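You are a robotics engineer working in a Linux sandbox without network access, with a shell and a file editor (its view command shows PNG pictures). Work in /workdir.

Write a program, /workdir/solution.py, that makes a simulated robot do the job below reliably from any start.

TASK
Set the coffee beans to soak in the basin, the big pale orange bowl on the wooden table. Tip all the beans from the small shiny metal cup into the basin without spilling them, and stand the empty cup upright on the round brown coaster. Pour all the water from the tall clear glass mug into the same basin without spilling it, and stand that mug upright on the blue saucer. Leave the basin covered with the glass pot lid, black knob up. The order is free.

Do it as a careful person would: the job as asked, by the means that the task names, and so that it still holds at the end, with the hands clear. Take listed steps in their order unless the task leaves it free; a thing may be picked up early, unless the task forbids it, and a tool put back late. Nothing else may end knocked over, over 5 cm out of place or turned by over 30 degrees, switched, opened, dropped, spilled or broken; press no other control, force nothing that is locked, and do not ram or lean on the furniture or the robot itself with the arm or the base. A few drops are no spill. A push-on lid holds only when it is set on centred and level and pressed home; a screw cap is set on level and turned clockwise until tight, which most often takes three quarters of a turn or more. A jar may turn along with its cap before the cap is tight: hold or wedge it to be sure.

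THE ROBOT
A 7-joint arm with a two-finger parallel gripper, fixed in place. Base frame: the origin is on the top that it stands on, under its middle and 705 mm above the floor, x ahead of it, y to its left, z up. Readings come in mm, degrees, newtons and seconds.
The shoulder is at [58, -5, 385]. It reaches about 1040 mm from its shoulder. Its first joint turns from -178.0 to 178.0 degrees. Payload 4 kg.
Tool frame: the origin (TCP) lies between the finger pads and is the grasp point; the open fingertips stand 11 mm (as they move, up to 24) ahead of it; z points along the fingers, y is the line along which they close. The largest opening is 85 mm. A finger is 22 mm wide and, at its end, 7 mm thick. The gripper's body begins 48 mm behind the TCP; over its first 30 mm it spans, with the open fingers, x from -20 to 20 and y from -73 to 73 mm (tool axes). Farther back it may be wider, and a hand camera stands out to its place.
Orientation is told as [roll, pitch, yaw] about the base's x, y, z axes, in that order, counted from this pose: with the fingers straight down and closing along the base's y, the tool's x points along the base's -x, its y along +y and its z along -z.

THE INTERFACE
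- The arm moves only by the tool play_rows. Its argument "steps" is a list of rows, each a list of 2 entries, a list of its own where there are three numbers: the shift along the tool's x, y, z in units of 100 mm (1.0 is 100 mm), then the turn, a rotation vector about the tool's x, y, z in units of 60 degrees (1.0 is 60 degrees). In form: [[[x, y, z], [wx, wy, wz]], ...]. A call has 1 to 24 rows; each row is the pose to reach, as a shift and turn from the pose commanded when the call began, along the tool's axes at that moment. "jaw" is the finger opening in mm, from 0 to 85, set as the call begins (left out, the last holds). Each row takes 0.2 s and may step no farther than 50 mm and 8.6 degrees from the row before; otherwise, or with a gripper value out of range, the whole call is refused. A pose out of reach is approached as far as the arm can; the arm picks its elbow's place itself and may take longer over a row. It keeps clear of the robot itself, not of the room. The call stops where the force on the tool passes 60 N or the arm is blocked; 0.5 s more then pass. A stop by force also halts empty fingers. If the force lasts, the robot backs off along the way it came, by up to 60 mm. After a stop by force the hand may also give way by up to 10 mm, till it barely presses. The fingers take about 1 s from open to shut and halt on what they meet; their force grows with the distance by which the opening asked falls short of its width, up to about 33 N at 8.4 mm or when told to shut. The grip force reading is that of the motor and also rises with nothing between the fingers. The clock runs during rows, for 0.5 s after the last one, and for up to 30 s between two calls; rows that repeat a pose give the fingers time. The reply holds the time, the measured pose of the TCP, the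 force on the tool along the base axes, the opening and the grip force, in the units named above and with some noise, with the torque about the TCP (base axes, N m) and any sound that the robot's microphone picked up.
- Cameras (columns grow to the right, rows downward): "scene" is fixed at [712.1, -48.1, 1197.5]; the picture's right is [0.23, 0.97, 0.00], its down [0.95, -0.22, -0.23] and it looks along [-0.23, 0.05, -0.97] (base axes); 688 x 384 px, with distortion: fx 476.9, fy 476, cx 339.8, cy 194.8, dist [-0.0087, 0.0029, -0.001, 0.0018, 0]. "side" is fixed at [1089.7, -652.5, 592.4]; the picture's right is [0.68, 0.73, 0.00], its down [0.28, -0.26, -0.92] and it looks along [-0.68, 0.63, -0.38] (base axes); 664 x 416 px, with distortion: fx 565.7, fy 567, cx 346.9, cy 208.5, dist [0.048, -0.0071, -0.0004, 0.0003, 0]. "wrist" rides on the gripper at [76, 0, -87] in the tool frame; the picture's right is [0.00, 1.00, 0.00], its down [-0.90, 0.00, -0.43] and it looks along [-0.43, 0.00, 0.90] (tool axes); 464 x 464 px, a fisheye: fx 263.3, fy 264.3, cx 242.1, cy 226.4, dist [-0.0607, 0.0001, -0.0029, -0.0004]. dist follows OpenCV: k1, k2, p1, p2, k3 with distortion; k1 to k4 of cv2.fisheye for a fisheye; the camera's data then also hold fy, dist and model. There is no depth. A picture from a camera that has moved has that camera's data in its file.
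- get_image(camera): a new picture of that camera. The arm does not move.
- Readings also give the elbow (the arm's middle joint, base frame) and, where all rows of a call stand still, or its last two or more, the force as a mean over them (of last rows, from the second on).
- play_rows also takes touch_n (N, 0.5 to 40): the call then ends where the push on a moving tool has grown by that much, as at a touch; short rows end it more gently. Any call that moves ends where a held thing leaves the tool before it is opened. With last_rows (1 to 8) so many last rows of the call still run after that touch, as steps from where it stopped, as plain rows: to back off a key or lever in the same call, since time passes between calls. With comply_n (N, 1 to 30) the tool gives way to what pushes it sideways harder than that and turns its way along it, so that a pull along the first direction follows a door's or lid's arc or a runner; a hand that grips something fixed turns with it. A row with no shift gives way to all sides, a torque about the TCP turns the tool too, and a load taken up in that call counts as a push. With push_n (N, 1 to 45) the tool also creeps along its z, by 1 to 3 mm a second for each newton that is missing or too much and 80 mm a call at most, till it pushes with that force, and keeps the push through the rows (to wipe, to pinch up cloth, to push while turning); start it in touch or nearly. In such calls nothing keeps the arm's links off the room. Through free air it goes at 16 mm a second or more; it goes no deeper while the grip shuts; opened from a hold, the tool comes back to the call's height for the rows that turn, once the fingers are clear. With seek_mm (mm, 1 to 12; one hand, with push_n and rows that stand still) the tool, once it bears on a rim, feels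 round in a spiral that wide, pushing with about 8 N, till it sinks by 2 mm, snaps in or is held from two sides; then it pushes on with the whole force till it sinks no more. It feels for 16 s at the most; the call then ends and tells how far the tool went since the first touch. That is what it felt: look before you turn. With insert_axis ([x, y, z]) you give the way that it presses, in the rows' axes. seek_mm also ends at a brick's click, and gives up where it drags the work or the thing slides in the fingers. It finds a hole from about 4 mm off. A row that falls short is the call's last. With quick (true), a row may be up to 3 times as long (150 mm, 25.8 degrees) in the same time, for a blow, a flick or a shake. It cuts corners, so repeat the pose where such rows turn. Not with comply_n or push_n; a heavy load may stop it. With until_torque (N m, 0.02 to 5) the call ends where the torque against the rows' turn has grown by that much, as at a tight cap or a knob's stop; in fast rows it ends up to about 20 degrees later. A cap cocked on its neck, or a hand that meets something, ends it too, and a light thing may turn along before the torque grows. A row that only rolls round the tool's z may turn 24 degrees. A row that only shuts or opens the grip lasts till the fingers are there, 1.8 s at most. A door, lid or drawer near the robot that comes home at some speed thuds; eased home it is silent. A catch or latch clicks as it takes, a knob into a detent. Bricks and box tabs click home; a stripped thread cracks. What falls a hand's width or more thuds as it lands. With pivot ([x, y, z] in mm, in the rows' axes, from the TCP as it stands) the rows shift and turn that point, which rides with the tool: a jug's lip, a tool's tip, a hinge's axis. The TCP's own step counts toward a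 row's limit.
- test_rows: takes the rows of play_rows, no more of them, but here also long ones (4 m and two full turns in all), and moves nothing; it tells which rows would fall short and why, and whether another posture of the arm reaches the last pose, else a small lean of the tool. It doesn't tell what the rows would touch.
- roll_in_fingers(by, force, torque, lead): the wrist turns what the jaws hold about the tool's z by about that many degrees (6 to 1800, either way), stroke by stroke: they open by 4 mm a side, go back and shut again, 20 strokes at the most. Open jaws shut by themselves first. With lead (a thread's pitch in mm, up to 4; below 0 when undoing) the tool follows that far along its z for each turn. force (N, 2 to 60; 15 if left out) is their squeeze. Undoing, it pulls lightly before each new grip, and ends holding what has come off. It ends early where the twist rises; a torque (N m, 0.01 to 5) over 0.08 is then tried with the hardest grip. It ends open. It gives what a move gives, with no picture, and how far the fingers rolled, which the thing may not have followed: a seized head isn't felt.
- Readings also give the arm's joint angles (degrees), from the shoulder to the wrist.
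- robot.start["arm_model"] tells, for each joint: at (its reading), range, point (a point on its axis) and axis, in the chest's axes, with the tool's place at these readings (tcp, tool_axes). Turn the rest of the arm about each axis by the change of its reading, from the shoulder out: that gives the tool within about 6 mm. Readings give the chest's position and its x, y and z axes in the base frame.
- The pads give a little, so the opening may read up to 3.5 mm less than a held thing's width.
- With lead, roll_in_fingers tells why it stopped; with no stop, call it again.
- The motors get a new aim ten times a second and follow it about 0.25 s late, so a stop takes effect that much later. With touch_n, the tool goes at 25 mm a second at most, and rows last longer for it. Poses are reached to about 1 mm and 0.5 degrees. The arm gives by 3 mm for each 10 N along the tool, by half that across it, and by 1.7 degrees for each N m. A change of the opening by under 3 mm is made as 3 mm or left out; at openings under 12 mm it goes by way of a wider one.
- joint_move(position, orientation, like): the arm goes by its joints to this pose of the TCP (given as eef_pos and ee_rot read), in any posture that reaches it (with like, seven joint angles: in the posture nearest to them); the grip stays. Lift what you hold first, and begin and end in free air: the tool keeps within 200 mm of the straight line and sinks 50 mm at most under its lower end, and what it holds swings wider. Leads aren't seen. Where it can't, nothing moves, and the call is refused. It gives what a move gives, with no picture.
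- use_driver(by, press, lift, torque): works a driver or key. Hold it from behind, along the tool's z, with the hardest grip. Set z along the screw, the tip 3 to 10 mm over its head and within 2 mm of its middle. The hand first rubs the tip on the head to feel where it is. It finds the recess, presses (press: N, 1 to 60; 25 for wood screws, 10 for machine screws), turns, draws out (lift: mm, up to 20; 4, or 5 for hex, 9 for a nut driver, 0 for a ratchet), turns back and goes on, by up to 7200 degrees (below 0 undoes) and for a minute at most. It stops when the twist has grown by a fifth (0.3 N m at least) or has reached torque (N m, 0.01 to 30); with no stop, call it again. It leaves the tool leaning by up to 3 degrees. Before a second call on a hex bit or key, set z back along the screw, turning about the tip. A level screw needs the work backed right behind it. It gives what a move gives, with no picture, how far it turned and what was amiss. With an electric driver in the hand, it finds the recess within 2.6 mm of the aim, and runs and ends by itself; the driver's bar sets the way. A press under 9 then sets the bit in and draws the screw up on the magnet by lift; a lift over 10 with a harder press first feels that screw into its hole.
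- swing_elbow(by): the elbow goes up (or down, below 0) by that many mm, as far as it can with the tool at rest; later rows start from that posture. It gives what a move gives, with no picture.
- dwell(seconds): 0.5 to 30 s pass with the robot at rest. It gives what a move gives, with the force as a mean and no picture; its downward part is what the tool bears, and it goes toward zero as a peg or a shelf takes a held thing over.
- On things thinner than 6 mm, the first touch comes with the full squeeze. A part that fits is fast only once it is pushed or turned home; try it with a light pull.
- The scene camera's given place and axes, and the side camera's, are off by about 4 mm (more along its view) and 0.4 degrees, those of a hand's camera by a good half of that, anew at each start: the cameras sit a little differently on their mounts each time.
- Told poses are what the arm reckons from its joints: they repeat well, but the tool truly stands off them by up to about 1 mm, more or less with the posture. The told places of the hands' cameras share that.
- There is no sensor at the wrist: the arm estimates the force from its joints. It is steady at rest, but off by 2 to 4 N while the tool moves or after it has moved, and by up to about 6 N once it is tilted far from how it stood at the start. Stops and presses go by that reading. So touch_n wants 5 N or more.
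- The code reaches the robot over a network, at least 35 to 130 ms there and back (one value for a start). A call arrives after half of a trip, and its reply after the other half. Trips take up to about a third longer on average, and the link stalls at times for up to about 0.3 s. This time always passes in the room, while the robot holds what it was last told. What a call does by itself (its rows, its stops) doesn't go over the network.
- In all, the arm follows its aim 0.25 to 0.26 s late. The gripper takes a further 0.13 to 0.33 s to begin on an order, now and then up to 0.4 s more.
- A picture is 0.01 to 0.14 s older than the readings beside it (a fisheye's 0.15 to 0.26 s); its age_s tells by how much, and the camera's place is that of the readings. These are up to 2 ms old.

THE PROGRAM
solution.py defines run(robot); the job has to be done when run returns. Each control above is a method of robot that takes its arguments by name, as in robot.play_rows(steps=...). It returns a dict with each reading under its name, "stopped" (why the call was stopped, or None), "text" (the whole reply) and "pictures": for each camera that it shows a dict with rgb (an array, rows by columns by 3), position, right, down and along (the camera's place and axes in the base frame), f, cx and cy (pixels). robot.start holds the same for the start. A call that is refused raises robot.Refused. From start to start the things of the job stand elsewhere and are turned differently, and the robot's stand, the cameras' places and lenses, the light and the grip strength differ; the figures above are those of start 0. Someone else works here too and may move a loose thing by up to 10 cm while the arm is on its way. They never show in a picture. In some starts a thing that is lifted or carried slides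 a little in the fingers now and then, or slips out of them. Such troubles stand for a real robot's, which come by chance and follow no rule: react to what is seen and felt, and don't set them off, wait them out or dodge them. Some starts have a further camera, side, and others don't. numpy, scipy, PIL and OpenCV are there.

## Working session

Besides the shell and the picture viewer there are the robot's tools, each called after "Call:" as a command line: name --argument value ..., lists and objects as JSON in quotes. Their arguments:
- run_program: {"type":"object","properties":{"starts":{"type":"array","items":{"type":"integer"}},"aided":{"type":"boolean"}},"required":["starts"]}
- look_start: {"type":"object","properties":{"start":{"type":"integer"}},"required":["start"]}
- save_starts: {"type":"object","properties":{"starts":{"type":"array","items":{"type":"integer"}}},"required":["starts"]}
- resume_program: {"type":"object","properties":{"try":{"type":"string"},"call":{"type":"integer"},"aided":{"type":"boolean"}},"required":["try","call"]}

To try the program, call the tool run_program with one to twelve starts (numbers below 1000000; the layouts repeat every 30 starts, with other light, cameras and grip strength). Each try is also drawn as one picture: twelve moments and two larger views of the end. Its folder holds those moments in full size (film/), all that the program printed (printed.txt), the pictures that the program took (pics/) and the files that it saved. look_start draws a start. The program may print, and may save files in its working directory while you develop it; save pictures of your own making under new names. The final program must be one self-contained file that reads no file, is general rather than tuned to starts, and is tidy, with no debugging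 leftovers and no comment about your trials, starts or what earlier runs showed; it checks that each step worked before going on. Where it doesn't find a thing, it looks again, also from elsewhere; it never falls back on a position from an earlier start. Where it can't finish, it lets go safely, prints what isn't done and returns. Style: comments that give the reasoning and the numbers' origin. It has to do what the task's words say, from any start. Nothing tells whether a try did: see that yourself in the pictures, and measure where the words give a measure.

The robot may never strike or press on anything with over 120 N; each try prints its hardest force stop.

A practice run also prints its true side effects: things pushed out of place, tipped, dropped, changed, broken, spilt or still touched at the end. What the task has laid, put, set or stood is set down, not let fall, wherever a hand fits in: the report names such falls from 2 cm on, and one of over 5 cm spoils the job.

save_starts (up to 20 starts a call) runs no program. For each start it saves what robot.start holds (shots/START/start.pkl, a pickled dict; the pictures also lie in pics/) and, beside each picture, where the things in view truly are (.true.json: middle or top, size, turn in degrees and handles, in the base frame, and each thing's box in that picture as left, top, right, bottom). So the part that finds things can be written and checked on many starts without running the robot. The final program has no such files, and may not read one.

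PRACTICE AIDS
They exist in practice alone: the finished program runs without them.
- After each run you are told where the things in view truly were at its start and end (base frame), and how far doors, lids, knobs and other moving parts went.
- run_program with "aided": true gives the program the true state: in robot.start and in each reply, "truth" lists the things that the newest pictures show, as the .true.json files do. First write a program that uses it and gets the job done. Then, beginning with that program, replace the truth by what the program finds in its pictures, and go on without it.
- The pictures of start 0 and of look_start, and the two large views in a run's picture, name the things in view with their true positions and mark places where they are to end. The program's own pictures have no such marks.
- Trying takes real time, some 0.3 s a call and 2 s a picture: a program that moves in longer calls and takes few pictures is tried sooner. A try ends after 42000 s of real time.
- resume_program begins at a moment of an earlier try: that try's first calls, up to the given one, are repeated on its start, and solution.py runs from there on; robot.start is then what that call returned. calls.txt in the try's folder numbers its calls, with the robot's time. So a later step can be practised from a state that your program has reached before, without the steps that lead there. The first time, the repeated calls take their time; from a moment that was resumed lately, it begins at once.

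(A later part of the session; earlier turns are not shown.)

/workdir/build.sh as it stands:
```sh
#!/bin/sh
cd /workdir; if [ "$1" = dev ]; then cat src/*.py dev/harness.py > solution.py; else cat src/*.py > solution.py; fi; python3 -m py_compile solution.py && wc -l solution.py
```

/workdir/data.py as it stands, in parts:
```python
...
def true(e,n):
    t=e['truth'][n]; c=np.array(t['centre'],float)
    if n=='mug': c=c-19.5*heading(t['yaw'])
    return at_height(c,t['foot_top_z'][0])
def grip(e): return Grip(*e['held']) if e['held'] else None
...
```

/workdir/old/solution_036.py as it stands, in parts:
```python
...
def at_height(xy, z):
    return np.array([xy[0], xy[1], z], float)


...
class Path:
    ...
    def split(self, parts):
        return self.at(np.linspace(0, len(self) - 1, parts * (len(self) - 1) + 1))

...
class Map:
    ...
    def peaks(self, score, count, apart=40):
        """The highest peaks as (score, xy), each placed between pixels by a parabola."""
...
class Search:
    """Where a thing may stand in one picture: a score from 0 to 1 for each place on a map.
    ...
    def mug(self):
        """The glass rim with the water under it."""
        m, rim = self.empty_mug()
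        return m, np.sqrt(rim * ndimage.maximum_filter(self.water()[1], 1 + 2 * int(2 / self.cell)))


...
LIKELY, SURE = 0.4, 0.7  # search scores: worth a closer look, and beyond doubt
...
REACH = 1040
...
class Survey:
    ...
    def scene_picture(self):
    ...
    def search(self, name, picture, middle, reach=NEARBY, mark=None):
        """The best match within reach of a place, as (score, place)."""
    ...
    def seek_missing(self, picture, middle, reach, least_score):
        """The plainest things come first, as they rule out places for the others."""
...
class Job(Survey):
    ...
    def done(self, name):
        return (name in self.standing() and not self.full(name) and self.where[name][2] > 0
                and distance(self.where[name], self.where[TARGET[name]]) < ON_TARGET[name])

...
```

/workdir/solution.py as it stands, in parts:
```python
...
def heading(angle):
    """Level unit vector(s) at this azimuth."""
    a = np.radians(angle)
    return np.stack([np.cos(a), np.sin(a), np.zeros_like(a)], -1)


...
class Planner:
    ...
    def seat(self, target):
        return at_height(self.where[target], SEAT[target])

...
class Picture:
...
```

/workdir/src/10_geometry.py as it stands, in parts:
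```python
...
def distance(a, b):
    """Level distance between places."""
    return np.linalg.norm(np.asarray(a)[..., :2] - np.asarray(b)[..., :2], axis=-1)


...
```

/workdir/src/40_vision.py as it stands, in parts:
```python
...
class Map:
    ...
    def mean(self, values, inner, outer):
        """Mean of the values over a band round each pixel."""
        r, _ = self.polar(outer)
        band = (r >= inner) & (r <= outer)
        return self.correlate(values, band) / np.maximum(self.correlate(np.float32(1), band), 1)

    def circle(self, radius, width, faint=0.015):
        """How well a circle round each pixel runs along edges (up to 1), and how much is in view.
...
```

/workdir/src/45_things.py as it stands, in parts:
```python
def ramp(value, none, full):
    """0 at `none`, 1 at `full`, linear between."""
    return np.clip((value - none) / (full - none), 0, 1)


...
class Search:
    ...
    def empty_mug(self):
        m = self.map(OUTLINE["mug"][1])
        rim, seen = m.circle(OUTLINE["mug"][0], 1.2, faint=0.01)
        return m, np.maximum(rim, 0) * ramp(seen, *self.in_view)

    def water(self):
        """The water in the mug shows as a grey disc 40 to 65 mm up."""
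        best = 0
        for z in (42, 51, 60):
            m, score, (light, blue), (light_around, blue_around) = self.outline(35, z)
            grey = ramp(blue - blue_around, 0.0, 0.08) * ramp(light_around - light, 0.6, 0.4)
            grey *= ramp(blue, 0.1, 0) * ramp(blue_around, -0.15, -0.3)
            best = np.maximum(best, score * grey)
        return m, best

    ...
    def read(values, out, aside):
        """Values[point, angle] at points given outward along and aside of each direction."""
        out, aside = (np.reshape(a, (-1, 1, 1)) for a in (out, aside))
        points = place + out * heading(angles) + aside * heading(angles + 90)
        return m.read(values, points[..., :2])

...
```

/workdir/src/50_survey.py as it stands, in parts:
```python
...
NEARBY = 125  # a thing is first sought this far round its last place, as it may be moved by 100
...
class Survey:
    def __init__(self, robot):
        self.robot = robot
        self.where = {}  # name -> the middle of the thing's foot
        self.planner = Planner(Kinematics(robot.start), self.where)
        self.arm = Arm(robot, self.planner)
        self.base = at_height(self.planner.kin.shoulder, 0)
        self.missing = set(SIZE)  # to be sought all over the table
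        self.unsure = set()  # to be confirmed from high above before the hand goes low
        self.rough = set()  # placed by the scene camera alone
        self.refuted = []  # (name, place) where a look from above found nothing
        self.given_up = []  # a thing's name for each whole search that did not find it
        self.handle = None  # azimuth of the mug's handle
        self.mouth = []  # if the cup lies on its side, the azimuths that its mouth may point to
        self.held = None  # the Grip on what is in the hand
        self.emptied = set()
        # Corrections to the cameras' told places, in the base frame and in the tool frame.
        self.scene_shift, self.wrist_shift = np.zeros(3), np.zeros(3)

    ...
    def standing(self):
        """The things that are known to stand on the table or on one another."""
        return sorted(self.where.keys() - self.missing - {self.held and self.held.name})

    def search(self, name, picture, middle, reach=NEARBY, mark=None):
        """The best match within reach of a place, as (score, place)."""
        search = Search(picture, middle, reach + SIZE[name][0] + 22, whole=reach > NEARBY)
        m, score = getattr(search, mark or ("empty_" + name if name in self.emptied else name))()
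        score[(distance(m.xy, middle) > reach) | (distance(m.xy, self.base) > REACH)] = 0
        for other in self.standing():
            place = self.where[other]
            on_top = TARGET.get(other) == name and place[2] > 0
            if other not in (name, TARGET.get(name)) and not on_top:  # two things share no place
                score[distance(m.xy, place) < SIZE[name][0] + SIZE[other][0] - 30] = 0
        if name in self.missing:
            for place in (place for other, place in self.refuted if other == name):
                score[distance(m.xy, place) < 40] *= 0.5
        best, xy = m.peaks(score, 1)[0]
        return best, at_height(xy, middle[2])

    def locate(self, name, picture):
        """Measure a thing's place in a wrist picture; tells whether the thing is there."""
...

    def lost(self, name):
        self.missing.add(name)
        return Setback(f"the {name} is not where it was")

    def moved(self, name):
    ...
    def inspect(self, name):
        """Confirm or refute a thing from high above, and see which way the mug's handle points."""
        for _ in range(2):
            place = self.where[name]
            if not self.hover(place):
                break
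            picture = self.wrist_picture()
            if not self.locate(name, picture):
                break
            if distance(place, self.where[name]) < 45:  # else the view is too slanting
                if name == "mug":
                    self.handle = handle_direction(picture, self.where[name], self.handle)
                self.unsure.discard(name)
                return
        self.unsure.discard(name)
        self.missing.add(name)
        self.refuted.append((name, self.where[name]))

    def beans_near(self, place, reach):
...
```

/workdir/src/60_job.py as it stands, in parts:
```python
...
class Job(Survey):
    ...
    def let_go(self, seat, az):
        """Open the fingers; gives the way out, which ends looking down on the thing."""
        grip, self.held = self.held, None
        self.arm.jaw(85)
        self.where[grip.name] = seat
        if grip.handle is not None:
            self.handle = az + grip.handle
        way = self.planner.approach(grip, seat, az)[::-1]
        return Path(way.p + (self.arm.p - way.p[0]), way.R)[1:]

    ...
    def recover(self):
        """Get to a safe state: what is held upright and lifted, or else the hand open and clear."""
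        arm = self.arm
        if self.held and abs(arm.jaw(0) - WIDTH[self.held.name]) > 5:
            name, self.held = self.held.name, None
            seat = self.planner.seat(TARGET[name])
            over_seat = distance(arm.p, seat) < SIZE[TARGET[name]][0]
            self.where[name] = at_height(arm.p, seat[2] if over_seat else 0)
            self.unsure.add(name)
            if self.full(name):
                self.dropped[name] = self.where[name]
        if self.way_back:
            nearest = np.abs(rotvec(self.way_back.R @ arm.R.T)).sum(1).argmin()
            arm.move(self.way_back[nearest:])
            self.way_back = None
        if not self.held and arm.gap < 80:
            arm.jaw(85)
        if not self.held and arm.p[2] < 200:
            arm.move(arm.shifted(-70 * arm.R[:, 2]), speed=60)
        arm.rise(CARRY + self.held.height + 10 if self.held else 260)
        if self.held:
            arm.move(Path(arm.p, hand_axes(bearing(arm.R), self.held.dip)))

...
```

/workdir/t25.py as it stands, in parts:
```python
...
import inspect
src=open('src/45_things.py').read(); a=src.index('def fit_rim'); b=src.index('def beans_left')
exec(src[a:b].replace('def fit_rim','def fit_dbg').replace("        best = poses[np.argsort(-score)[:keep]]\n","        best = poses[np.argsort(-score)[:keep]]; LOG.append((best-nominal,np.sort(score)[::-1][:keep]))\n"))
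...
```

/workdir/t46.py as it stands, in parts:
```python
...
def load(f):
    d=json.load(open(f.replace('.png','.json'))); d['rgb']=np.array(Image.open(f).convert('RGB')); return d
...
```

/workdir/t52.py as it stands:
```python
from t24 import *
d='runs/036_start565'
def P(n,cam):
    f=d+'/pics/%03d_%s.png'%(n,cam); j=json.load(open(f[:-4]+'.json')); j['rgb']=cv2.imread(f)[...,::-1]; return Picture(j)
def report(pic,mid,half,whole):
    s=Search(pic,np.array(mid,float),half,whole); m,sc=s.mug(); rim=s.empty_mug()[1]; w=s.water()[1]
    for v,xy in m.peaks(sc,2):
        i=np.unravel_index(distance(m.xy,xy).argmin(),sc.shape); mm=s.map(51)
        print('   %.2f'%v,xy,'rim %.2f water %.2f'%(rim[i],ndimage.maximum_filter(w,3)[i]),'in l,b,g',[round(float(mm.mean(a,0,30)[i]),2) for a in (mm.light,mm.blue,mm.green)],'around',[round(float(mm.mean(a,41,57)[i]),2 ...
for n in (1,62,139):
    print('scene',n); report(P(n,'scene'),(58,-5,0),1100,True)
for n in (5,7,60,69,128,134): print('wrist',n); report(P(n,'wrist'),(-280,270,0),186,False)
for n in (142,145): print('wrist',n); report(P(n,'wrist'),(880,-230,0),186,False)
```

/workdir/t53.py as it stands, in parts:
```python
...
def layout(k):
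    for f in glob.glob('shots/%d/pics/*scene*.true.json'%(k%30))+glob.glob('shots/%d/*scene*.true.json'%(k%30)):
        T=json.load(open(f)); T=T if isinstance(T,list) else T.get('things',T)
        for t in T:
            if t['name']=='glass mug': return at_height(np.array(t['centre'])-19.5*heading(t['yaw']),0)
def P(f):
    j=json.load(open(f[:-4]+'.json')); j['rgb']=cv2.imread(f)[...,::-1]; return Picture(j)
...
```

```bash
cd /workdir && python3 - <<'EOF'
p='src/45_things.py'; s=open(p).read()
old='''        """The water in the mug shows as a grey disc 40 to 65 mm up."""
'''
new='''        """The water in the mug shows as a pale grey disc 40 to 65 mm up.

        Its brightness is 4.8 or more and its greenishness within 0.05 of none. That tells it from
        the throat of a coloured funnel or bowl, whose even shading fits circles of any size.
        """
'''
assert old in s; s=s.replace(old,new)
old='''            best = np.maximum(best, score * grey)
'''
new='''            grey *= ramp(light, 4.4, 4.7) * ramp(np.abs(m.mean(m.green, 0, 30)), 0.14, 0.08)
            best = np.maximum(best, score * grey)
'''
assert old in s; s=s.replace(old,new)
open(p,'w').write(s)
p='src/50_survey.py'; s=open(p).read()
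old='''        self.refuted = []  # (name, place) where a look from above found nothing
'''
new='''        self.refuted = []  # (name, place, factor on later scores) where a look found nothing
'''
assert old in s; s=s.replace(old,new)
old='''        if name in self.missing:
            for place in (place for other, place in self.refuted if other == name):
                score[distance(m.xy, place) < 40] *= 0.5
'''
new='''        for other, place, factor in self.refuted:
            if other == name and name in self.missing:
                score[distance(m.xy, place) < 60] *= factor
'''
assert old in s; s=s.replace(old,new)
old='''    def lost(self, name):
        self.missing.add(name)
'''
new='''    def lost(self, name):
        self.missing.add(name)
        self.refuted.append((name, self.where[name], 0.8))  # mildly, as the view may have been poor
'''
assert old in s; s=s.replace(old,new)
old='''        self.refuted.append((name, self.where[name]))
'''
new='''        self.refuted.append((name, self.where[name], 0.5))
'''
assert old in s; s=s.replace(old,new)
open(p,'w').write(s)
EOF
grep -n "refuted" src/*.py; python3 t52.py | grep -A1 "^[sw]" | grep -v "^--" | cut -c1-70
```

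```text
src/50_survey.py:24:        self.refuted = []  # (name, place, factor on later scores) where a look found nothing
src/50_survey.py:67:        for other, place, factor in self.refuted:
src/50_survey.py:106:        self.refuted.append((name, self.where[name], 0.8))  # mildly, as the view may have been poor
src/50_survey.py:200:        self.refuted.append((name, self.where[name], 0.5))
scene 1
   0.54 [640.4  45.1] rim 0.66 water 0.51 in l,b,g [5.18, -0.46, -0.06
scene 62
   0.46 [-238.8  254.8] rim 0.48 water 0.46 in l,b,g [4.82, -0.51, -0.
scene 139
   0.41 [ 872.4 -241.1] rim 0.44 water 0.42 in l,b,g [5.19, -0.27, -0.
wrist 5
   0.56 [-199.6  214.2] rim 0.56 water 0.56 in l,b,g [5.23, -0.32, -0.
wrist 7
   0.27 [-298.    89.8] rim 0.18 water 0.41 in l,b,g [4.63, -0.48, -0.
wrist 60
   0.50 [-287.7   86.5] rim 0.37 water 0.69 in l,b,g [4.74, -0.49, -0.
wrist 69
   0.47 [-286.2   86.1] rim 0.36 water 0.62 in l,b,g [4.8, -0.53, -0.0
wrist 128
   0.36 [-178.5  119.9] rim 0.33 water 0.38 in l,b,g [5.05, -0.41, -0.
wrist 134
   0.40 [-282.9   85. ] rim 0.34 water 0.49 in l,b,g [4.79, -0.51, -0.
wrist 142
   0.82 [ 878.  -228.5] rim 0.74 water 0.90 in l,b,g [5.23, -0.33, -0.
wrist 145
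   0.86 [ 878.3 -229.7] rim 0.78 water 0.95 in l,b,g [5.28, -0.32, -0.
```

```bash
cd /workdir && cat > t54.py <<'EOF'
from t53 import *
import pickle
old={}; exec(open('old/solution_036.py').read(),old)
class Rb:
    def __init__(s,st): s.start=st
def first(ns,k,f):
    st=pickle.load(open('shots/%d/start.pkl'%(k%30),'rb')); rb=Rb(st); j=json.load(open(f[:-4]+'.json')); j['rgb']=cv2.imread(f)[...,::-1]
    rb.get_image=lambda camera:{'pictures':{'scene':j}}
    S=ns['Survey'](rb); pic=S.scene_picture(); S.seek_missing(pic,S.base,REACH,SURE)
    sc,pl=(None,S.where['mug']) if 'mug' in S.where else S.search('mug',pic,S.base,REACH)
    return ('sure' if sc is None else 'weak %.2f'%sc), distance(pl,layout(k))<40, pl[:2].round()
seen=set(); n=0
for d in sorted(glob.glob('runs/03*')+glob.glob('runs/02[1-4]*')):
    k=int(d.split('start')[-1]); f=d+'/pics/000_scene.png'
    if k in seen or not os.path.exists(f) or layout(k) is None: continue
    seen.add(k); b=first(globals(),k,f); n+=1
    if b[0]!='sure' or not b[1]: print(k,'old',first(old,k,f),'new',b,flush=True)
print(n)
EOF
cat > t55.py <<'EOF'
from t53 import *
n=0; done=set()
for d in sorted(glob.glob('runs/03*')+glob.glob('runs/02[1-4]*')+glob.glob('shots/*')):
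    k=int(d.split('start')[-1].split('/')[-1]); place=layout(k)
    if place is None: continue
    for f in sorted(glob.glob(d+'/pics/*wrist.png')):
        pos=np.array(json.load(open(f[:-4]+'.json'))['position']); key=(k%30,*(pos/60).round())
        if pos[2]<320 or key in done: continue
        done.add(key); n+=1
        m,sc=Search(P(f),at_height(pos,0),330).mug(); sc=sc*(distance(m.xy,place)>60); v,xy=m.peaks(sc,1)[0]
        if v>.6: print(f,'%.2f'%v,xy,'from camera %.0f'%distance(xy,pos),'from mug start %.0f'%distance(xy,place),flush=True)
print(n)
EOF
OMP_NUM_THREADS=1 timeout 540 python3 t54.py > v/a.txt 2>&1 & OMP_NUM_THREADS=1 timeout 540 python3 t55.py > v/b.txt 2>&1 & wait; cat v/a.txt v/b.txt
```

```text
450 old ('weak 0.42', np.False_, array([364., 305.])) new ('weak 0.42', np.False_, array([364., 305.]))
454 old ('weak 0.31', np.False_, array([ 48., 474.])) new ('weak 0.31', np.False_, array([ 48., 474.]))
497 old ('weak 0.41', np.False_, array([  6., 359.])) new ('weak 0.41', np.False_, array([  6., 359.]))
504 old ('weak 0.39', np.False_, array([603., -93.])) new ('weak 0.39', np.False_, array([603., -93.]))
510 old ('weak 0.39', np.False_, array([853.,  12.])) new ('weak 0.39', np.False_, array([853.,  12.]))
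515 old ('weak 0.41', np.True_, array([ 867., -124.])) new ('weak 0.41', np.True_, array([ 867., -124.]))
540 old ('weak 0.37', np.False_, array([802., -31.])) new ('weak 0.37', np.False_, array([802., -31.]))
555 old ('weak 0.43', np.True_, array([ 521., -803.])) new ('weak 0.43', np.True_, array([ 521., -803.]))
565 old ('sure', np.False_, array([-237.,  253.])) new ('sure', np.False_, array([-237.,  253.]))
77
runs/021_start444/pics/134_wrist.png 0.72 [310.4  92.5] from camera 14 from mug start 810
runs/021_start450/pics/088_wrist.png 0.61 [131.   -9.3] from camera 319 from mug start 263
runs/021_start454/pics/112_wrist.png 0.63 [126.8   0.4] from camera 326 from mug start 293
runs/022_start484/pics/130_wrist.png 0.66 [183.7 762.6] from camera 14 from mug start 879
493
```

```bash
cd /workdir && cat runs/022_start484/printed.txt runs/021_start444/printed.txt | cut -c1-100; cat > t56.py <<'EOF'
from t53 import *
def saucer(k):
    for t in json.load(open('shots/%d/pics/000_scene.true.json'%(k%30))):
        if t['name']=='saucer': return at_height(t['centre'],0)
if __name__=='__main__':
  part=int(sys.argv[1]); n=0; done=set(); T=[]; F=[]
  for d in sorted(glob.glob('runs/03*')+glob.glob('runs/02[1-4]*')):
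    k=int(d.split('start')[-1].split('/')[-1]); place=layout(k); sa=saucer(k)
    if place is None or sa is None or k%2!=part: continue
    for f in sorted(glob.glob(d+'/pics/*wrist.png')):
        pos=np.array(json.load(open(f[:-4]+'.json'))['position']); key=(k%30,*(pos/60).round()); near=distance(pos,sa)<125
        if pos[2]<310 or key in done and not near: continue
        done.add(key); n+=1
        s=Search(P(f),at_height(sa if near else pos,5),100 if near else 300); m,sc=s.empty_mug()
        beside=np.maximum(m.circle(31,1.2,faint=.01)[0],0),np.maximum(m.circle(44,1.2,faint=.01)[0],0); g=m.mean(m.green,0,30); l=m.mean(m.light,0,30)
        sc=sc*((distance(m.xy,sa)<15) if near else (distance(m.xy,place)>60)&(distance(m.xy,sa)>60)); v,xy=m.peaks(sc,1)[0]; i=np.unravel_index(sc.argmax(),sc.shape)
        row=[v,beside[0][i],beside[1][i],g[i],l[i]]
        if near and v>.6: T.append(row)
        elif not near and v>.58: F.append((f,xy,row)); print(f[5:-10],xy.round(),'cam %3.0f z %3.0f'%(distance(xy,pos),pos[2]),np.round(row,2).tolist(),flush=True)
  np.set_printoptions(precision=2); print(n,len(T),'score in31 out44 green light'); print(np.percentile(T,[0,2,50,98,100],axis=0)); pickle.dump(F,open('v/F%d.pkl'%part,'wb'))
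EOF
OMP_NUM_THREADS=1 timeout 540 python3 t56.py 0 > v/a.txt 2>&1 & OMP_NUM_THREADS=1 timeout 540 python3 t56.py 1 > v/b.txt 2>&1 & wait; cat v/a.txt v/b.txt | cut -c1-130 | tail -120
```

```text
Traceback (most recent call last):
  File "/workdir/t56.py", line 8, in <module>
    k=int(d.split('start')[-1].split('/')[-1]); place=layout(k); sa=saucer(k)
                                                                    ~~~~~~^^^
  File "/workdir/t56.py", line 4, in saucer
    if t['name']=='saucer': return at_height(t['centre'],0)
       ~^^^^^^^^
TypeError: string indices must be integers, not 'str'
Traceback (most recent call last):
  File "/workdir/t56.py", line 8, in <module>
    k=int(d.split('start')[-1].split('/')[-1]); place=layout(k); sa=saucer(k)
                                                                    ~~~~~~^^^
  File "/workdir/t56.py", line 4, in saucer
    if t['name']=='saucer': return at_height(t['centre'],0)
       ~^^^^^^^^
TypeError: string indices must be integers, not 'str'
```

```bash
cd /workdir && sed -i "s/    for t in json.load(open('shots\/%d\/pics\/000_scene.true.json'%(k%30))):/    for t in json.load(open('shots\/%d\/pics\/000_scene.true.json'%(k%30)))['things']:/" t56.py
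OMP_NUM_THREADS=1 timeout 540 python3 t56.py 0 > v/a.txt 2>&1 & OMP_NUM_THREADS=1 timeout 540 python3 t56.py 1 > v/b.txt 2>&1 & wait; cat v/a.txt v/b.txt | cut -c1-130 | tail -120
```

```text
022_start485/pics/059 [1159.  -32.] cam 309 z 332 [0.65, 0.59, 0.5, -0.01, 4.59]
022_start485/pics/086 [798. 307.] cam 307 z 359 [0.7, 0.49, 0.42, 0.01, 4.64]
022_start485/pics/101 [ 558. -401.] cam  70 z 358 [0.77, 0.37, 0.68, 0.04, 5.27]
022_start485/pics/136 [634.  -5.] cam  12 z 324 [0.72, 0.0, 0.57, -0.01, 4.67]
022_start487/pics/000 [355. -85.] cam  69 z 492 [0.69, 0.92, 0.0, -0.07, 4.95]
022_start487/pics/092 [ 341. -489.] cam 271 z 343 [0.86, 0.77, 0.52, 0.04, 5.14]
022_start487/pics/106 [ 134. -631.] cam  68 z 339 [0.78, 0.49, 0.84, 0.04, 5.19]
022_start489/pics/000 [291.  -5.] cam 216 z 543 [0.85, 0.73, 0.16, -0.04, 4.82]
022_start489/pics/004 [ 174. -634.] cam 231 z 431 [0.74, 0.46, 0.8, 0.09, 5.1]
022_start489/pics/060 [ 367. -483.] cam 164 z 331 [0.61, 0.39, 0.3, -0.04, 4.6]
022_start489/pics/074 [ 214. -413.] cam 270 z 344 [0.68, 0.41, 0.47, 0.06, 5.31]
022_start489/pics/124 [ 384. -394.] cam  14 z 323 [0.79, 0.35, 0.34, -0.0, 4.57]
022_start491/pics/000 [ 569. -326.] cam 291 z 448 [0.86, 0.53, 0.92, 0.09, 5.2]
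022_start491/pics/004 [ 688. -334.] cam 255 z 431 [0.78, 0.49, 0.73, 0.11, 5.06]
022_start491/pics/027 [ 904. -275.] cam 360 z 338 [0.63, 0.2, 0.33, -0.05, 4.88]
022_start491/pics/045 [95. 43.] cam 199 z 336 [0.95, 0.89, 0.68, 0.0, 5.55]
022_start491/pics/065 [ 672. -170.] cam 130 z 331 [0.62, 0.51, 0.19, 0.0, 4.84]
022_start491/pics/073 [ 876. -216.] cam 131 z 313 [0.6, 0.39, 0.0, -0.01, 4.27]
022_start491/pics/079 [905. 144.] cam 302 z 358 [0.61, 0.44, 0.23, -0.01, 5.01]
022_start491/pics/094 [ 579. -425.] cam  71 z 358 [0.91, 0.78, 0.81, 0.03, 5.38]
022_start491/pics/127 [820.  87.] cam 255 z 324 [0.73, 0.34, 0.36, -0.0, 5.1]
023_start493/pics/000 [  84. -668.] cam 234 z 522 [0.76, 0.53, 0.76, 0.07, 5.33]
023_start493/pics/004 [ 231. -723.] cam 211 z 431 [0.78, 0.42, 0.77, 0.11, 5.26]
023_start493/pics/056 [ 305. -552.] cam 131 z 331 [0.71, 0.6, 0.42, -0.0, 4.74]
023_start493/pics/070 [ 162. -193.] cam 279 z 344 [0.75, 0.44, 0.4, -0.02, 4.68]
023_start493/pics/087 [ 122. -706.] cam  63 z 346 [0.71, 0.76, 0.52, 0.04, 5.47]
023_start493/pics/121 [ 224. -162.] cam 266 z 323 [0.78, 0.56, 0.68, -0.01, 5.13]
023_start495/pics/000 [ 185. -543.] cam 180 z 456 [0.86, 0.65, 0.88, 0.05, 5.42]
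023_start495/pics/004 [ 496. -573.] cam 192 z 431 [0.61, 0.03, 0.62, -0.0, 4.74]
023_start495/pics/059 [ 551. -627.] cam 154 z 332 [0.63, 0.4, 0.39, -0.0, 4.71]
023_start495/pics/073 [ 413. -168.] cam 297 z 342 [0.83, 0.71, 0.41, -0.02, 4.78]
023_start495/pics/123 [ 398. -423.] cam  13 z 322 [0.79, 0.16, 0.41, -0.01, 4.79]
023_start497/pics/000 [  65. -596.] cam 177 z 459 [0.72, 0.37, 0.8, 0.08, 5.26]
023_start497/pics/014 [111. 636.] cam 300 z 432 [0.8, 0.66, 0.5, -0.16, 4.89]
023_start497/pics/068 [  5. 557.] cam 163 z 333 [0.69, 0.36, 0.33, -0.0, 4.84]
023_start497/pics/079 [  664. -1033.] cam 369 z 431 [0.61, 0.51, 0.39, -0.06, 4.44]
023_start497/pics/083 [ 267. -715.] cam 139 z 330 [0.62, 0.55, 0.31, -0.02, 4.61]
023_start497/pics/095 [ 209. -164.] cam 282 z 342 [0.78, 0.47, 0.75, -0.03, 5.06]
023_start497/pics/110 [ 113. -616.] cam  66 z 339 [0.86, 0.76, 0.8, 0.03, 5.39]
023_start497/pics/158 [ 228. -290.] cam 257 z 323 [0.72, 0.42, 0.58, -0.02, 5.45]
023_start499/pics/000 [ 330. -637.] cam 300 z 474 [0.74, 0.44, 0.73, 0.1, 5.12]
023_start499/pics/004 [ 386. -656.] cam 128 z 431 [0.77, 0.55, 0.85, 0.08, 5.17]
023_start499/pics/060 [ 372. -645.] cam 111 z 331 [0.96, 0.64, 0.96, 0.09, 5.17]
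023_start499/pics/073 [ 453. -534.] cam 256 z 342 [0.93, 0.77, 0.95, 0.07, 5.18]
023_start499/pics/088 [ 371. -676.] cam  67 z 340 [0.83, 0.57, 0.57, 0.06, 5.17]
023_start499/pics/121 [ 439. -560.] cam 204 z 323 [0.86, 0.69, 0.84, 0.04, 5.18]
023_start501/pics/000 [369.  -8.] cam 215 z 522 [0.82, 0.84, 0.12, -0.05, 4.81]
023_start501/pics/004 [ 277. -672.] cam 153 z 431 [0.79, 0.48, 0.84, 0.07, 5.23]
023_start501/pics/060 [ 394. -435.] cam 173 z 330 [0.67, 0.45, 0.01, -0.02, 4.45]
023_start501/pics/073 [ 179. -193.] cam 288 z 343 [0.84, 0.53, 0.57, -0.03, 4.96]
023_start501/pics/088 [ 193. -637.] cam  68 z 341 [0.75, 0.57, 0.72, 0.05, 5.24]
023_start501/pics/137 [ 454. -394.] cam  14 z 323 [0.69, 0.19, 0.7, -0.02, 4.72]
023_start503/pics/000 [ 178. -232.] cam 321 z 493 [0.7, 0.81, 0.15, -0.04, 4.95]
023_start503/pics/004 [ 232. -735.] cam 146 z 432 [0.76, 0.51, 0.81, 0.08, 5.25]
023_start503/pics/058 [ 212. -802.] cam 168 z 331 [0.65, 0.4, 0.33, -0.01, 4.42]
023_start503/pics/066 [ 613. -632.] cam 279 z 313 [0.65, 0.26, 0.25, 0.03, 4.83]
023_start503/pics/071 [ 263. -455.] cam  81 z 359 [0.8, 0.37, 0.26, -0.01, 5.36]
023_start503/pics/119 [ 422. -372.] cam  12 z 324 [0.72, 0.28, 0.36, -0.01, 4.56]
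024_start505/pics/000 [93. 30.] cam 314 z 555 [0.93, 0.73, 0.81, -0.0, 5.63]
024_start507/pics/000 [ 452. -157.] cam  83 z 451 [0.64, 0.34, 0.48, -0.04, 5.34]
024_start509/pics/000 [ 447. -171.] cam 128 z 510 [0.69, 0.34, 0.66, 0.1, 5.22]
024_start515/pics/000 [292. 347.] cam 133 z 537 [0.78, 0.72, 0.21, -0.04, 4.97]
024_start515/pics/065 [1104.  -12.] cam 304 z 313 [0.68, 0.62, 0.63, 0.01, 4.7]
024_start527/pics/000 [  99. -615.] cam 180 z 512 [0.81, 0.58, 0.79, 0.08, 5.34]
024_start531/pics/000 [392.  47.] cam  79 z 520 [0.72, 0.7, 0.17, -0.05, 4.79]
024_start531/pics/037 [218.  13.] cam 302 z 432 [0.7, 0.56, 0.63, -0.01, 5.15]
024_start531/pics/055 [ 553. -302.] cam 148 z 357 [0.63, 0.23, 0.29, -0.05, 4.9]
024_start531/pics/073 [496. -30.] cam 128 z 358 [0.75, 0.13, 0.93, -0.01, 5.0]
031_start541/pics/000 [374. -87.] cam 123 z 494 [0.71, 0.76, 0.23, -0.04, 4.92]
031_start541/pics/034 [ 481. -118.] cam  57 z 315 [0.67, 0.34, 0.5, -0.05, 3.78]
031_start541/pics/051 [ 289. -107.] cam 220 z 312 [0.74, 0.53, 0.64, -0.01, 5.16]
031_start541/pics/108 [ 721. -939.] cam 370 z 313 [0.63, 0.47, 0.35, -0.01, 5.21]
031_start541/pics/113 [ 660. -380.] cam 303 z 359 [0.65, 0.29, 0.57, -0.01, 5.32]
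031_start541/pics/128 [ 242. -631.] cam  67 z 357 [0.74, 0.56, 0.63, 0.02, 5.42]
031_start541/pics/154 [ 73. -46.] cam 282 z 431 [0.68, 0.29, 0.65, -0.01, 5.55]
031_start541/pics/156 [212.  11.] cam 287 z 431 [0.61, 0.5, 0.53, 0.02, 5.6]
031_start541/pics/175 [ 457. -261.] cam  13 z 328 [0.77, 0.16, 0.46, -0.02, 4.75]
031_start543/pics/000 [ 239. -567.] cam 259 z 463 [0.96, 0.94, 0.93, 0.0, 5.62]
031_start543/pics/069 [ 439. -650.] cam  44 z 313 [0.62, 0.47, 0.3, -0.02, 4.73]
031_start543/pics/090 [ 226. -629.] cam  65 z 357 [0.83, 0.8, 0.64, 0.03, 5.41]
031_start545/pics/000 [ 483. -420.] cam 156 z 466 [0.95, 0.8, 0.94, 0.02, 5.4]
031_start547/pics/000 [ 162. -595.] cam 197 z 508 [0.83, 0.6, 0.82, 0.06, 5.29]
031_start549/pics/000 [296.   0.] cam 207 z 530 [0.85, 0.77, 0.18, -0.05, 4.72]
031_start549/pics/004 [ 170. -626.] cam 212 z 431 [0.74, 0.51, 0.73, 0.09, 5.12]
031_start551/pics/000 [ 557. -394.] cam 216 z 456 [0.98, 0.94, 0.91, 0.01, 5.6]
031_start551/pics/004 [ 692. -330.] cam 262 z 432 [0.72, 0.38, 0.71, 0.09, 5.12]
032_start553/pics/000 [ 425. -230.] cam 184 z 527 [0.67, 0.71, 0.42, -0.05, 5.16]
032_start553/pics/080 [ 258. -708.] cam 174 z 330 [0.74, 0.52, 0.58, 0.09, 5.02]
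032_start553/pics/088 [ 238. -731.] cam 207 z 431 [0.76, 0.43, 0.78, 0.09, 5.11]
032_start555/pics/000 [ 206. -557.] cam 143 z 447 [0.94, 0.76, 0.93, 0.03, 5.45]
032_start555/pics/010 [ 760. -558.] cam 335 z 431 [0.63, 0.4, 0.38, -0.02, 5.0]
032_start555/pics/065 [  777. -1048.] cam 384 z 332 [0.62, 0.33, 0.29, -0.01, 5.17]
032_start555/pics/079 [ 208. -419.] cam 142 z 338 [0.66, 0.39, 0.24, -0.03, 4.99]
032_start555/pics/127 [ 642. -478.] cam 253 z 322 [0.76, 0.56, 0.21, -0.01, 5.26]
032_start557/pics/000 [398. -93.] cam 300 z 544 [0.84, 0.87, 0.05, -0.06, 4.95]
032_start559/pics/000 [ 354. -488.] cam 296 z 458 [0.63, 0.34, 0.45, 0.06, 5.53]
032_start561/pics/000 [391.  34.] cam 111 z 528 [0.71, 0.73, 0.12, -0.04, 4.83]
032_start561/pics/060 [ 262. -608.] cam 126 z 331 [0.64, 0.48, 0.29, 0.0, 4.64]
032_start563/pics/000 [ 196. -201.] cam 267 z 545 [0.75, 0.77, 0.17, -0.04, 5.04]
032_start563/pics/073 [ 739. -363.] cam 277 z 342 [0.66, 0.4, 0.5, -0.01, 5.42]
032_start563/pics/114 [ 429. -454.] cam 303 z 432 [0.59, 0.32, 0.3, -0.01, 5.37]
032_start563/pics/116 [ 229. -171.] cam 148 z 432 [0.63, 0.53, 0.41, -0.02, 4.89]
033_start553/pics/071 [ 207. -182.] cam 306 z 342 [0.7, 0.32, 0.61, -0.03, 4.72]
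036_start565/pics/000 [ 509. -163.] cam 311 z 473 [0.88, 0.51, 0.88, 0.06, 5.21]
036_start565/pics/005 [-288.  262.] cam  68 z 432 [0.81, 0.81, 0.69, -0.29, 4.25]
036_start565/pics/007 [-285.  261.] cam  20 z 432 [0.82, 0.9, 0.68, -0.27, 4.34]
036_start565/pics/060 [-538.    0.] cam 375 z 332 [0.66, 0.49, 0.41, -0.02, 3.83]
036_start565/pics/064 [-291.  261.] cam  72 z 431 [0.81, 0.82, 0.7, -0.3, 4.39]
036_start565/pics/069 [-280.  253.] cam  24 z 332 [0.68, 0.74, 0.4, -0.28, 4.33]
036_start565/pics/104 [-352.  413.] cam 160 z 333 [0.72, 0.31, 0.26, -0.02, 4.45]
036_start565/pics/134 [-287.  248.] cam  26 z 332 [0.85, 0.94, 0.09, -0.04, 5.06]
036_start567/pics/000 [286.  71.] cam 145 z 498 [0.69, 0.72, 0.16, -0.06, 4.77]
036_start567/pics/004 [ 386. -559.] cam 134 z 431 [0.87, 0.64, 0.84, 0.06, 5.22]
036_start569/pics/000 [ 452. -174.] cam 123 z 491 [0.74, 0.36, 0.7, 0.1, 5.18]
267 81 score in31 out44 green light
[[0.65 0.33 0.59 0.05 4.98]
 [0.78 0.36 0.61 0.06 4.99]
 [0.87 0.61 0.78 0.07 5.16]
 [0.93 0.73 0.89 0.09 5.28]
 [0.93 0.76 0.92 0.1  5.31]]
```

```bash
cd /workdir && python3 - <<'EOF'
p='src/50_survey.py'; s=open(p).read()
old='''        self.emptied = set()
'''
new='''        self.emptied = set()
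        self.left_at = {}  # name -> where the hand last parted with it
'''
assert old in s; s=s.replace(old,new)
old='''        for other in self.standing():
            place = self.where[other]
            on_top'''
new='''        if name in self.emptied and not mark:  # much passes for a bare rim; upright, it won't roll
            score[distance(m.xy, self.left_at[name]) > NEARBY] = 0
        for other in self.standing():
            place = self.where[other]
            on_top'''
assert old in s; s=s.replace(old,new)
open(p,'w').write(s)
p='src/60_job.py'; s=open(p).read()
old='''        self.where[grip.name] = seat
'''
new='''        self.where[grip.name] = self.left_at[grip.name] = seat
'''
assert old in s; s=s.replace(old,new)
old='''            self.where[name] = at_height(arm.p, seat[2] if over_seat else 0)
'''
new='''            self.where[name] = self.left_at[name] = at_height(arm.p, seat[2] if over_seat else 0)
'''
assert old in s; s=s.replace(old,new)
open(p,'w').write(s)
EOF
grep -n "held = \|held, .* = \|, self.held = \|emptied.add\|self.search(\|self.locate(" src/50_survey.py src/60_job.py | cut -c1-150
./build.sh; awk 'length>100' solution.py | wc -l
cat > t57.py <<'EOF'
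from t53 import *
NM={'cup of coffee beans':'cup','popcorn bowl':'basin','cork coaster':'coaster','glass mug':'mug','saucer':'saucer','glass pot lid':'lid'}
class Rb:
    def __init__(s,st): s.start=st
TR={}
for k in range(100):
    for f in glob.glob('shots/%d/pics/*.true.json'%k):
        for t in json.load(open(f))['things']:
            if t['name'] in NM: TR.setdefault(k%30,{})[NM[t['name']]]=np.array(t['centre'])-19.5*heading(t['yaw'])*(t['name']=='glass mug')
seen=set(); n=0; miss=0; part=int(sys.argv[1])
for d in sorted(glob.glob('shots/*'))+sorted(glob.glob('runs/0[123]*')):
    k=int(d.split('start')[-1].split('/')[-1]); f=d+'/pics/000_scene.png'
    if k in seen or k%2!=part or not os.path.exists(f) or k>=100 and d.split('/')[1][:3] in ('017','019','025','026','027','028','030','034','035'): continue
    seen.add(k); rb=Rb(pickle.load(open('shots/%d/start.pkl'%(k if k<100 else k%30),'rb'))); j=json.load(open(f[:-4]+'.json')); j['rgb']=cv2.imread(f)[...,::-1]
    rb.get_image=lambda camera:{'pictures':{'scene':j}}
    S=Survey(rb); S.seek_missing(S.scene_picture(),S.base,REACH,SURE); n+=1; miss+='mug' in S.missing
    for name,pl in S.where.items():
        if distance(pl,TR[k%30][name])>40: print(k,name,'wrong',pl[:2].round(),'to be inspected' if name in S.unsure else 'TRUSTED',flush=True)
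print(n,'starts; mug not at first look',miss)
EOF
OMP_NUM_THREADS=1 timeout 400 python3 t57.py 0 > v/a.txt 2>&1 & OMP_NUM_THREADS=1 timeout 400 python3 t57.py 1 > v/b.txt 2>&1 & wait; cat v/a.txt v/b.txt
```

```text
src/50_survey.py:28:        self.held = None  # the Grip on what is in the hand
src/50_survey.py:78:        score, place = self.search(name, picture, self.where[name])
src/50_survey.py:99:        score, place = self.search("cup", picture, self.where["cup"], mark="fallen_cup")
src/50_survey.py:121:                score, place = self.search(name, picture, self.where[name])
src/50_survey.py:132:                matches = [self.search(name, picture, middle, reach)]
src/50_survey.py:134:                    matches.append(self.search(name, picture, self.where[name]))
src/50_survey.py:136:                    matches.append(self.search(name, picture, middle, reach, "fallen_cup"))
src/50_survey.py:194:            if not self.locate(name, picture):
src/60_job.py:45:        score, place = self.search(name, picture, self.where[name], mark=mark)
src/60_job.py:64:                self.held = self.held.after_slide(shift, swivel)
src/60_job.py:74:                self.held = then
src/60_job.py:86:        found = self.held.name == "lid" and self.locate(target, self.check_grip())
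src/60_job.py:89:            found = self.locate(target, self.check_grip())
src/60_job.py:122:        if not self.locate(name, picture):
src/60_job.py:139:        self.held = self.taken = grip
src/60_job.py:184:        self.held = self.taken = GRIPS["cup"][0]
src/60_job.py:220:                self.held, self.misread = self.taken, True  # it hangs less low than it seemed to
src/60_job.py:230:        grip, self.held = self.held, None
src/60_job.py:307:        self.emptied.add(name)
src/60_job.py:328:            self.locate(target, picture)
src/60_job.py:330:        if not self.locate(name, self.wrist_picture()):
src/60_job.py:353:        if not (self.hover(self.where["basin"]) and self.locate("basin", self.wrist_picture())):
src/60_job.py:381:            name, self.held = self.held.name, None
1822 solution.py
0
```

```bash
cd /workdir && python3 - <<'EOF'
p='src/50_survey.py'; s=open(p).read()
old='''        self.left_at = {}  # name -> where the hand last parted with it
'''
new='''        self.parted = {}  # name -> (place, radius) within which the hand last parted with it
'''
assert old in s; s=s.replace(old,new)
old='''            score[distance(m.xy, self.left_at[name]) > NEARBY] = 0
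'''
new='''            place, radius = self.parted[name]
            score[distance(m.xy, place) > radius + NEARBY] = 0
'''
assert old in s; s=s.replace(old,new)
open(p,'w').write(s)
p='src/60_job.py'; s=open(p).read()
old='''        self.where[grip.name] = self.left_at[grip.name] = seat
'''
new='''        self.where[grip.name], self.parted[grip.name] = seat, (seat, 0)
'''
assert old in s; s=s.replace(old,new)
old='''            self.where[name] = self.left_at[name] = at_height(arm.p, seat[2] if over_seat else 0)
'''
new='''            come = max(distance(arm.p, self.where[start]) for start in (name, "basin"))
            self.parted[name] = arm.p, come  # it may have fallen anywhere on its way
            self.where[name] = at_height(arm.p, seat[2] if over_seat else 0)
'''
assert old in s; s=s.replace(old,new)
open(p,'w').write(s)
EOF
./build.sh; awk 'length>100' solution.py | wc -l; grep -n "left_at" solution.py; diff old/solution_036.py solution.py; python3 - <<'EOF'
import pickle,json,cv2,numpy as np
exec(open('/workdir/solution.py').read())
class Rb: pass
rb=Rb(); rb.start=pickle.load(open('/workdir/shots/25/start.pkl','rb')); J=Job(rb)
def P(f):
    j=json.load(open(f[:-4]+'.json')); j['rgb']=cv2.imread(f)[...,::-1]; return Picture(j)
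d='/workdir/runs/036_start565/pics/'
J.where['mug']=np.array([-237.,253,0]); J.missing.discard('mug')
print('dripper as full mug', [J.locate('mug',P(d+'%03d_wrist.png'%n)) for n in (5,7,64,66,128)])
J.emptied.add('mug'); seat=np.array([583.,-291,5]); J.parted['mug']=(seat,0)
print('dripper/carafe as empty mug', [J.locate('mug',P(d+'%03d_wrist.png'%n)) for n in (7,134)])
J.where['mug']=seat; print('true empty mug',J.locate('mug',P(d+'180_wrist.png')),J.locate('mug',P(d+'206_wrist.png')),J.where['mug'])
print(J.lost('mug'), J.search('mug',P(d+'207_scene.png'),J.base,REACH))
EOF
cp solution.py old/solution_037.py; rm -rf old/src_v10; cp -r src old/src_v10
```

```text
1825 solution.py
0
988c988,992
<         """The water in the mug shows as a grey disc 40 to 65 mm up."""
---
>         """The water in the mug shows as a pale grey disc 40 to 65 mm up.
> 
>         Its brightness is 4.8 or more and its greenishness within 0.05 of none. That tells it from
>         the throat of a coloured funnel or bowl, whose even shading fits circles of any size.
>         """
993a998
>             grey *= ramp(light, 4.4, 4.7) * ramp(np.abs(m.mean(m.green, 0, 30)), 0.14, 0.08)
1173c1178
<         self.refuted = []  # (name, place) where a look from above found nothing
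---
>         self.refuted = []  # (name, place, factor on later scores) where a look found nothing
1178a1184
>         self.parted = {}  # name -> (place, radius) within which the hand last parted with it
1210a1217,1219
>         if name in self.emptied and not mark:  # much passes for a bare rim; upright, it won't roll
>             place, radius = self.parted[name]
>             score[distance(m.xy, place) > radius + NEARBY] = 0
1216,1218c1225,1227
<         if name in self.missing:
<             for place in (place for other, place in self.refuted if other == name):
<                 score[distance(m.xy, place) < 40] *= 0.5
---
>         for other, place, factor in self.refuted:
>             if other == name and name in self.missing:
>                 score[distance(m.xy, place) < 60] *= factor
1254a1264
>         self.refuted.append((name, self.where[name], 0.8))  # mildly, as the view may have been poor
1348c1358
<         self.refuted.append((name, self.where[name]))
---
>         self.refuted.append((name, self.where[name], 0.5))
1587c1597
<         self.where[grip.name] = seat
---
>         self.where[grip.name], self.parted[grip.name] = seat, (seat, 0)
1738a1749,1750
>             come = max(distance(arm.p, self.where[start]) for start in (name, "basin"))
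>             self.parted[name] = arm.p, come  # it may have fallen anywhere on its way
dripper as full mug [False, False, False, False, False]
dripper/carafe as empty mug [False, False]
true empty mug True True [ 585.66741715 -289.3027832     5.        ]
the mug is not where it was (0.536008358001709, array([ 577.54983473, -303.45442643,    0.        ]))
```

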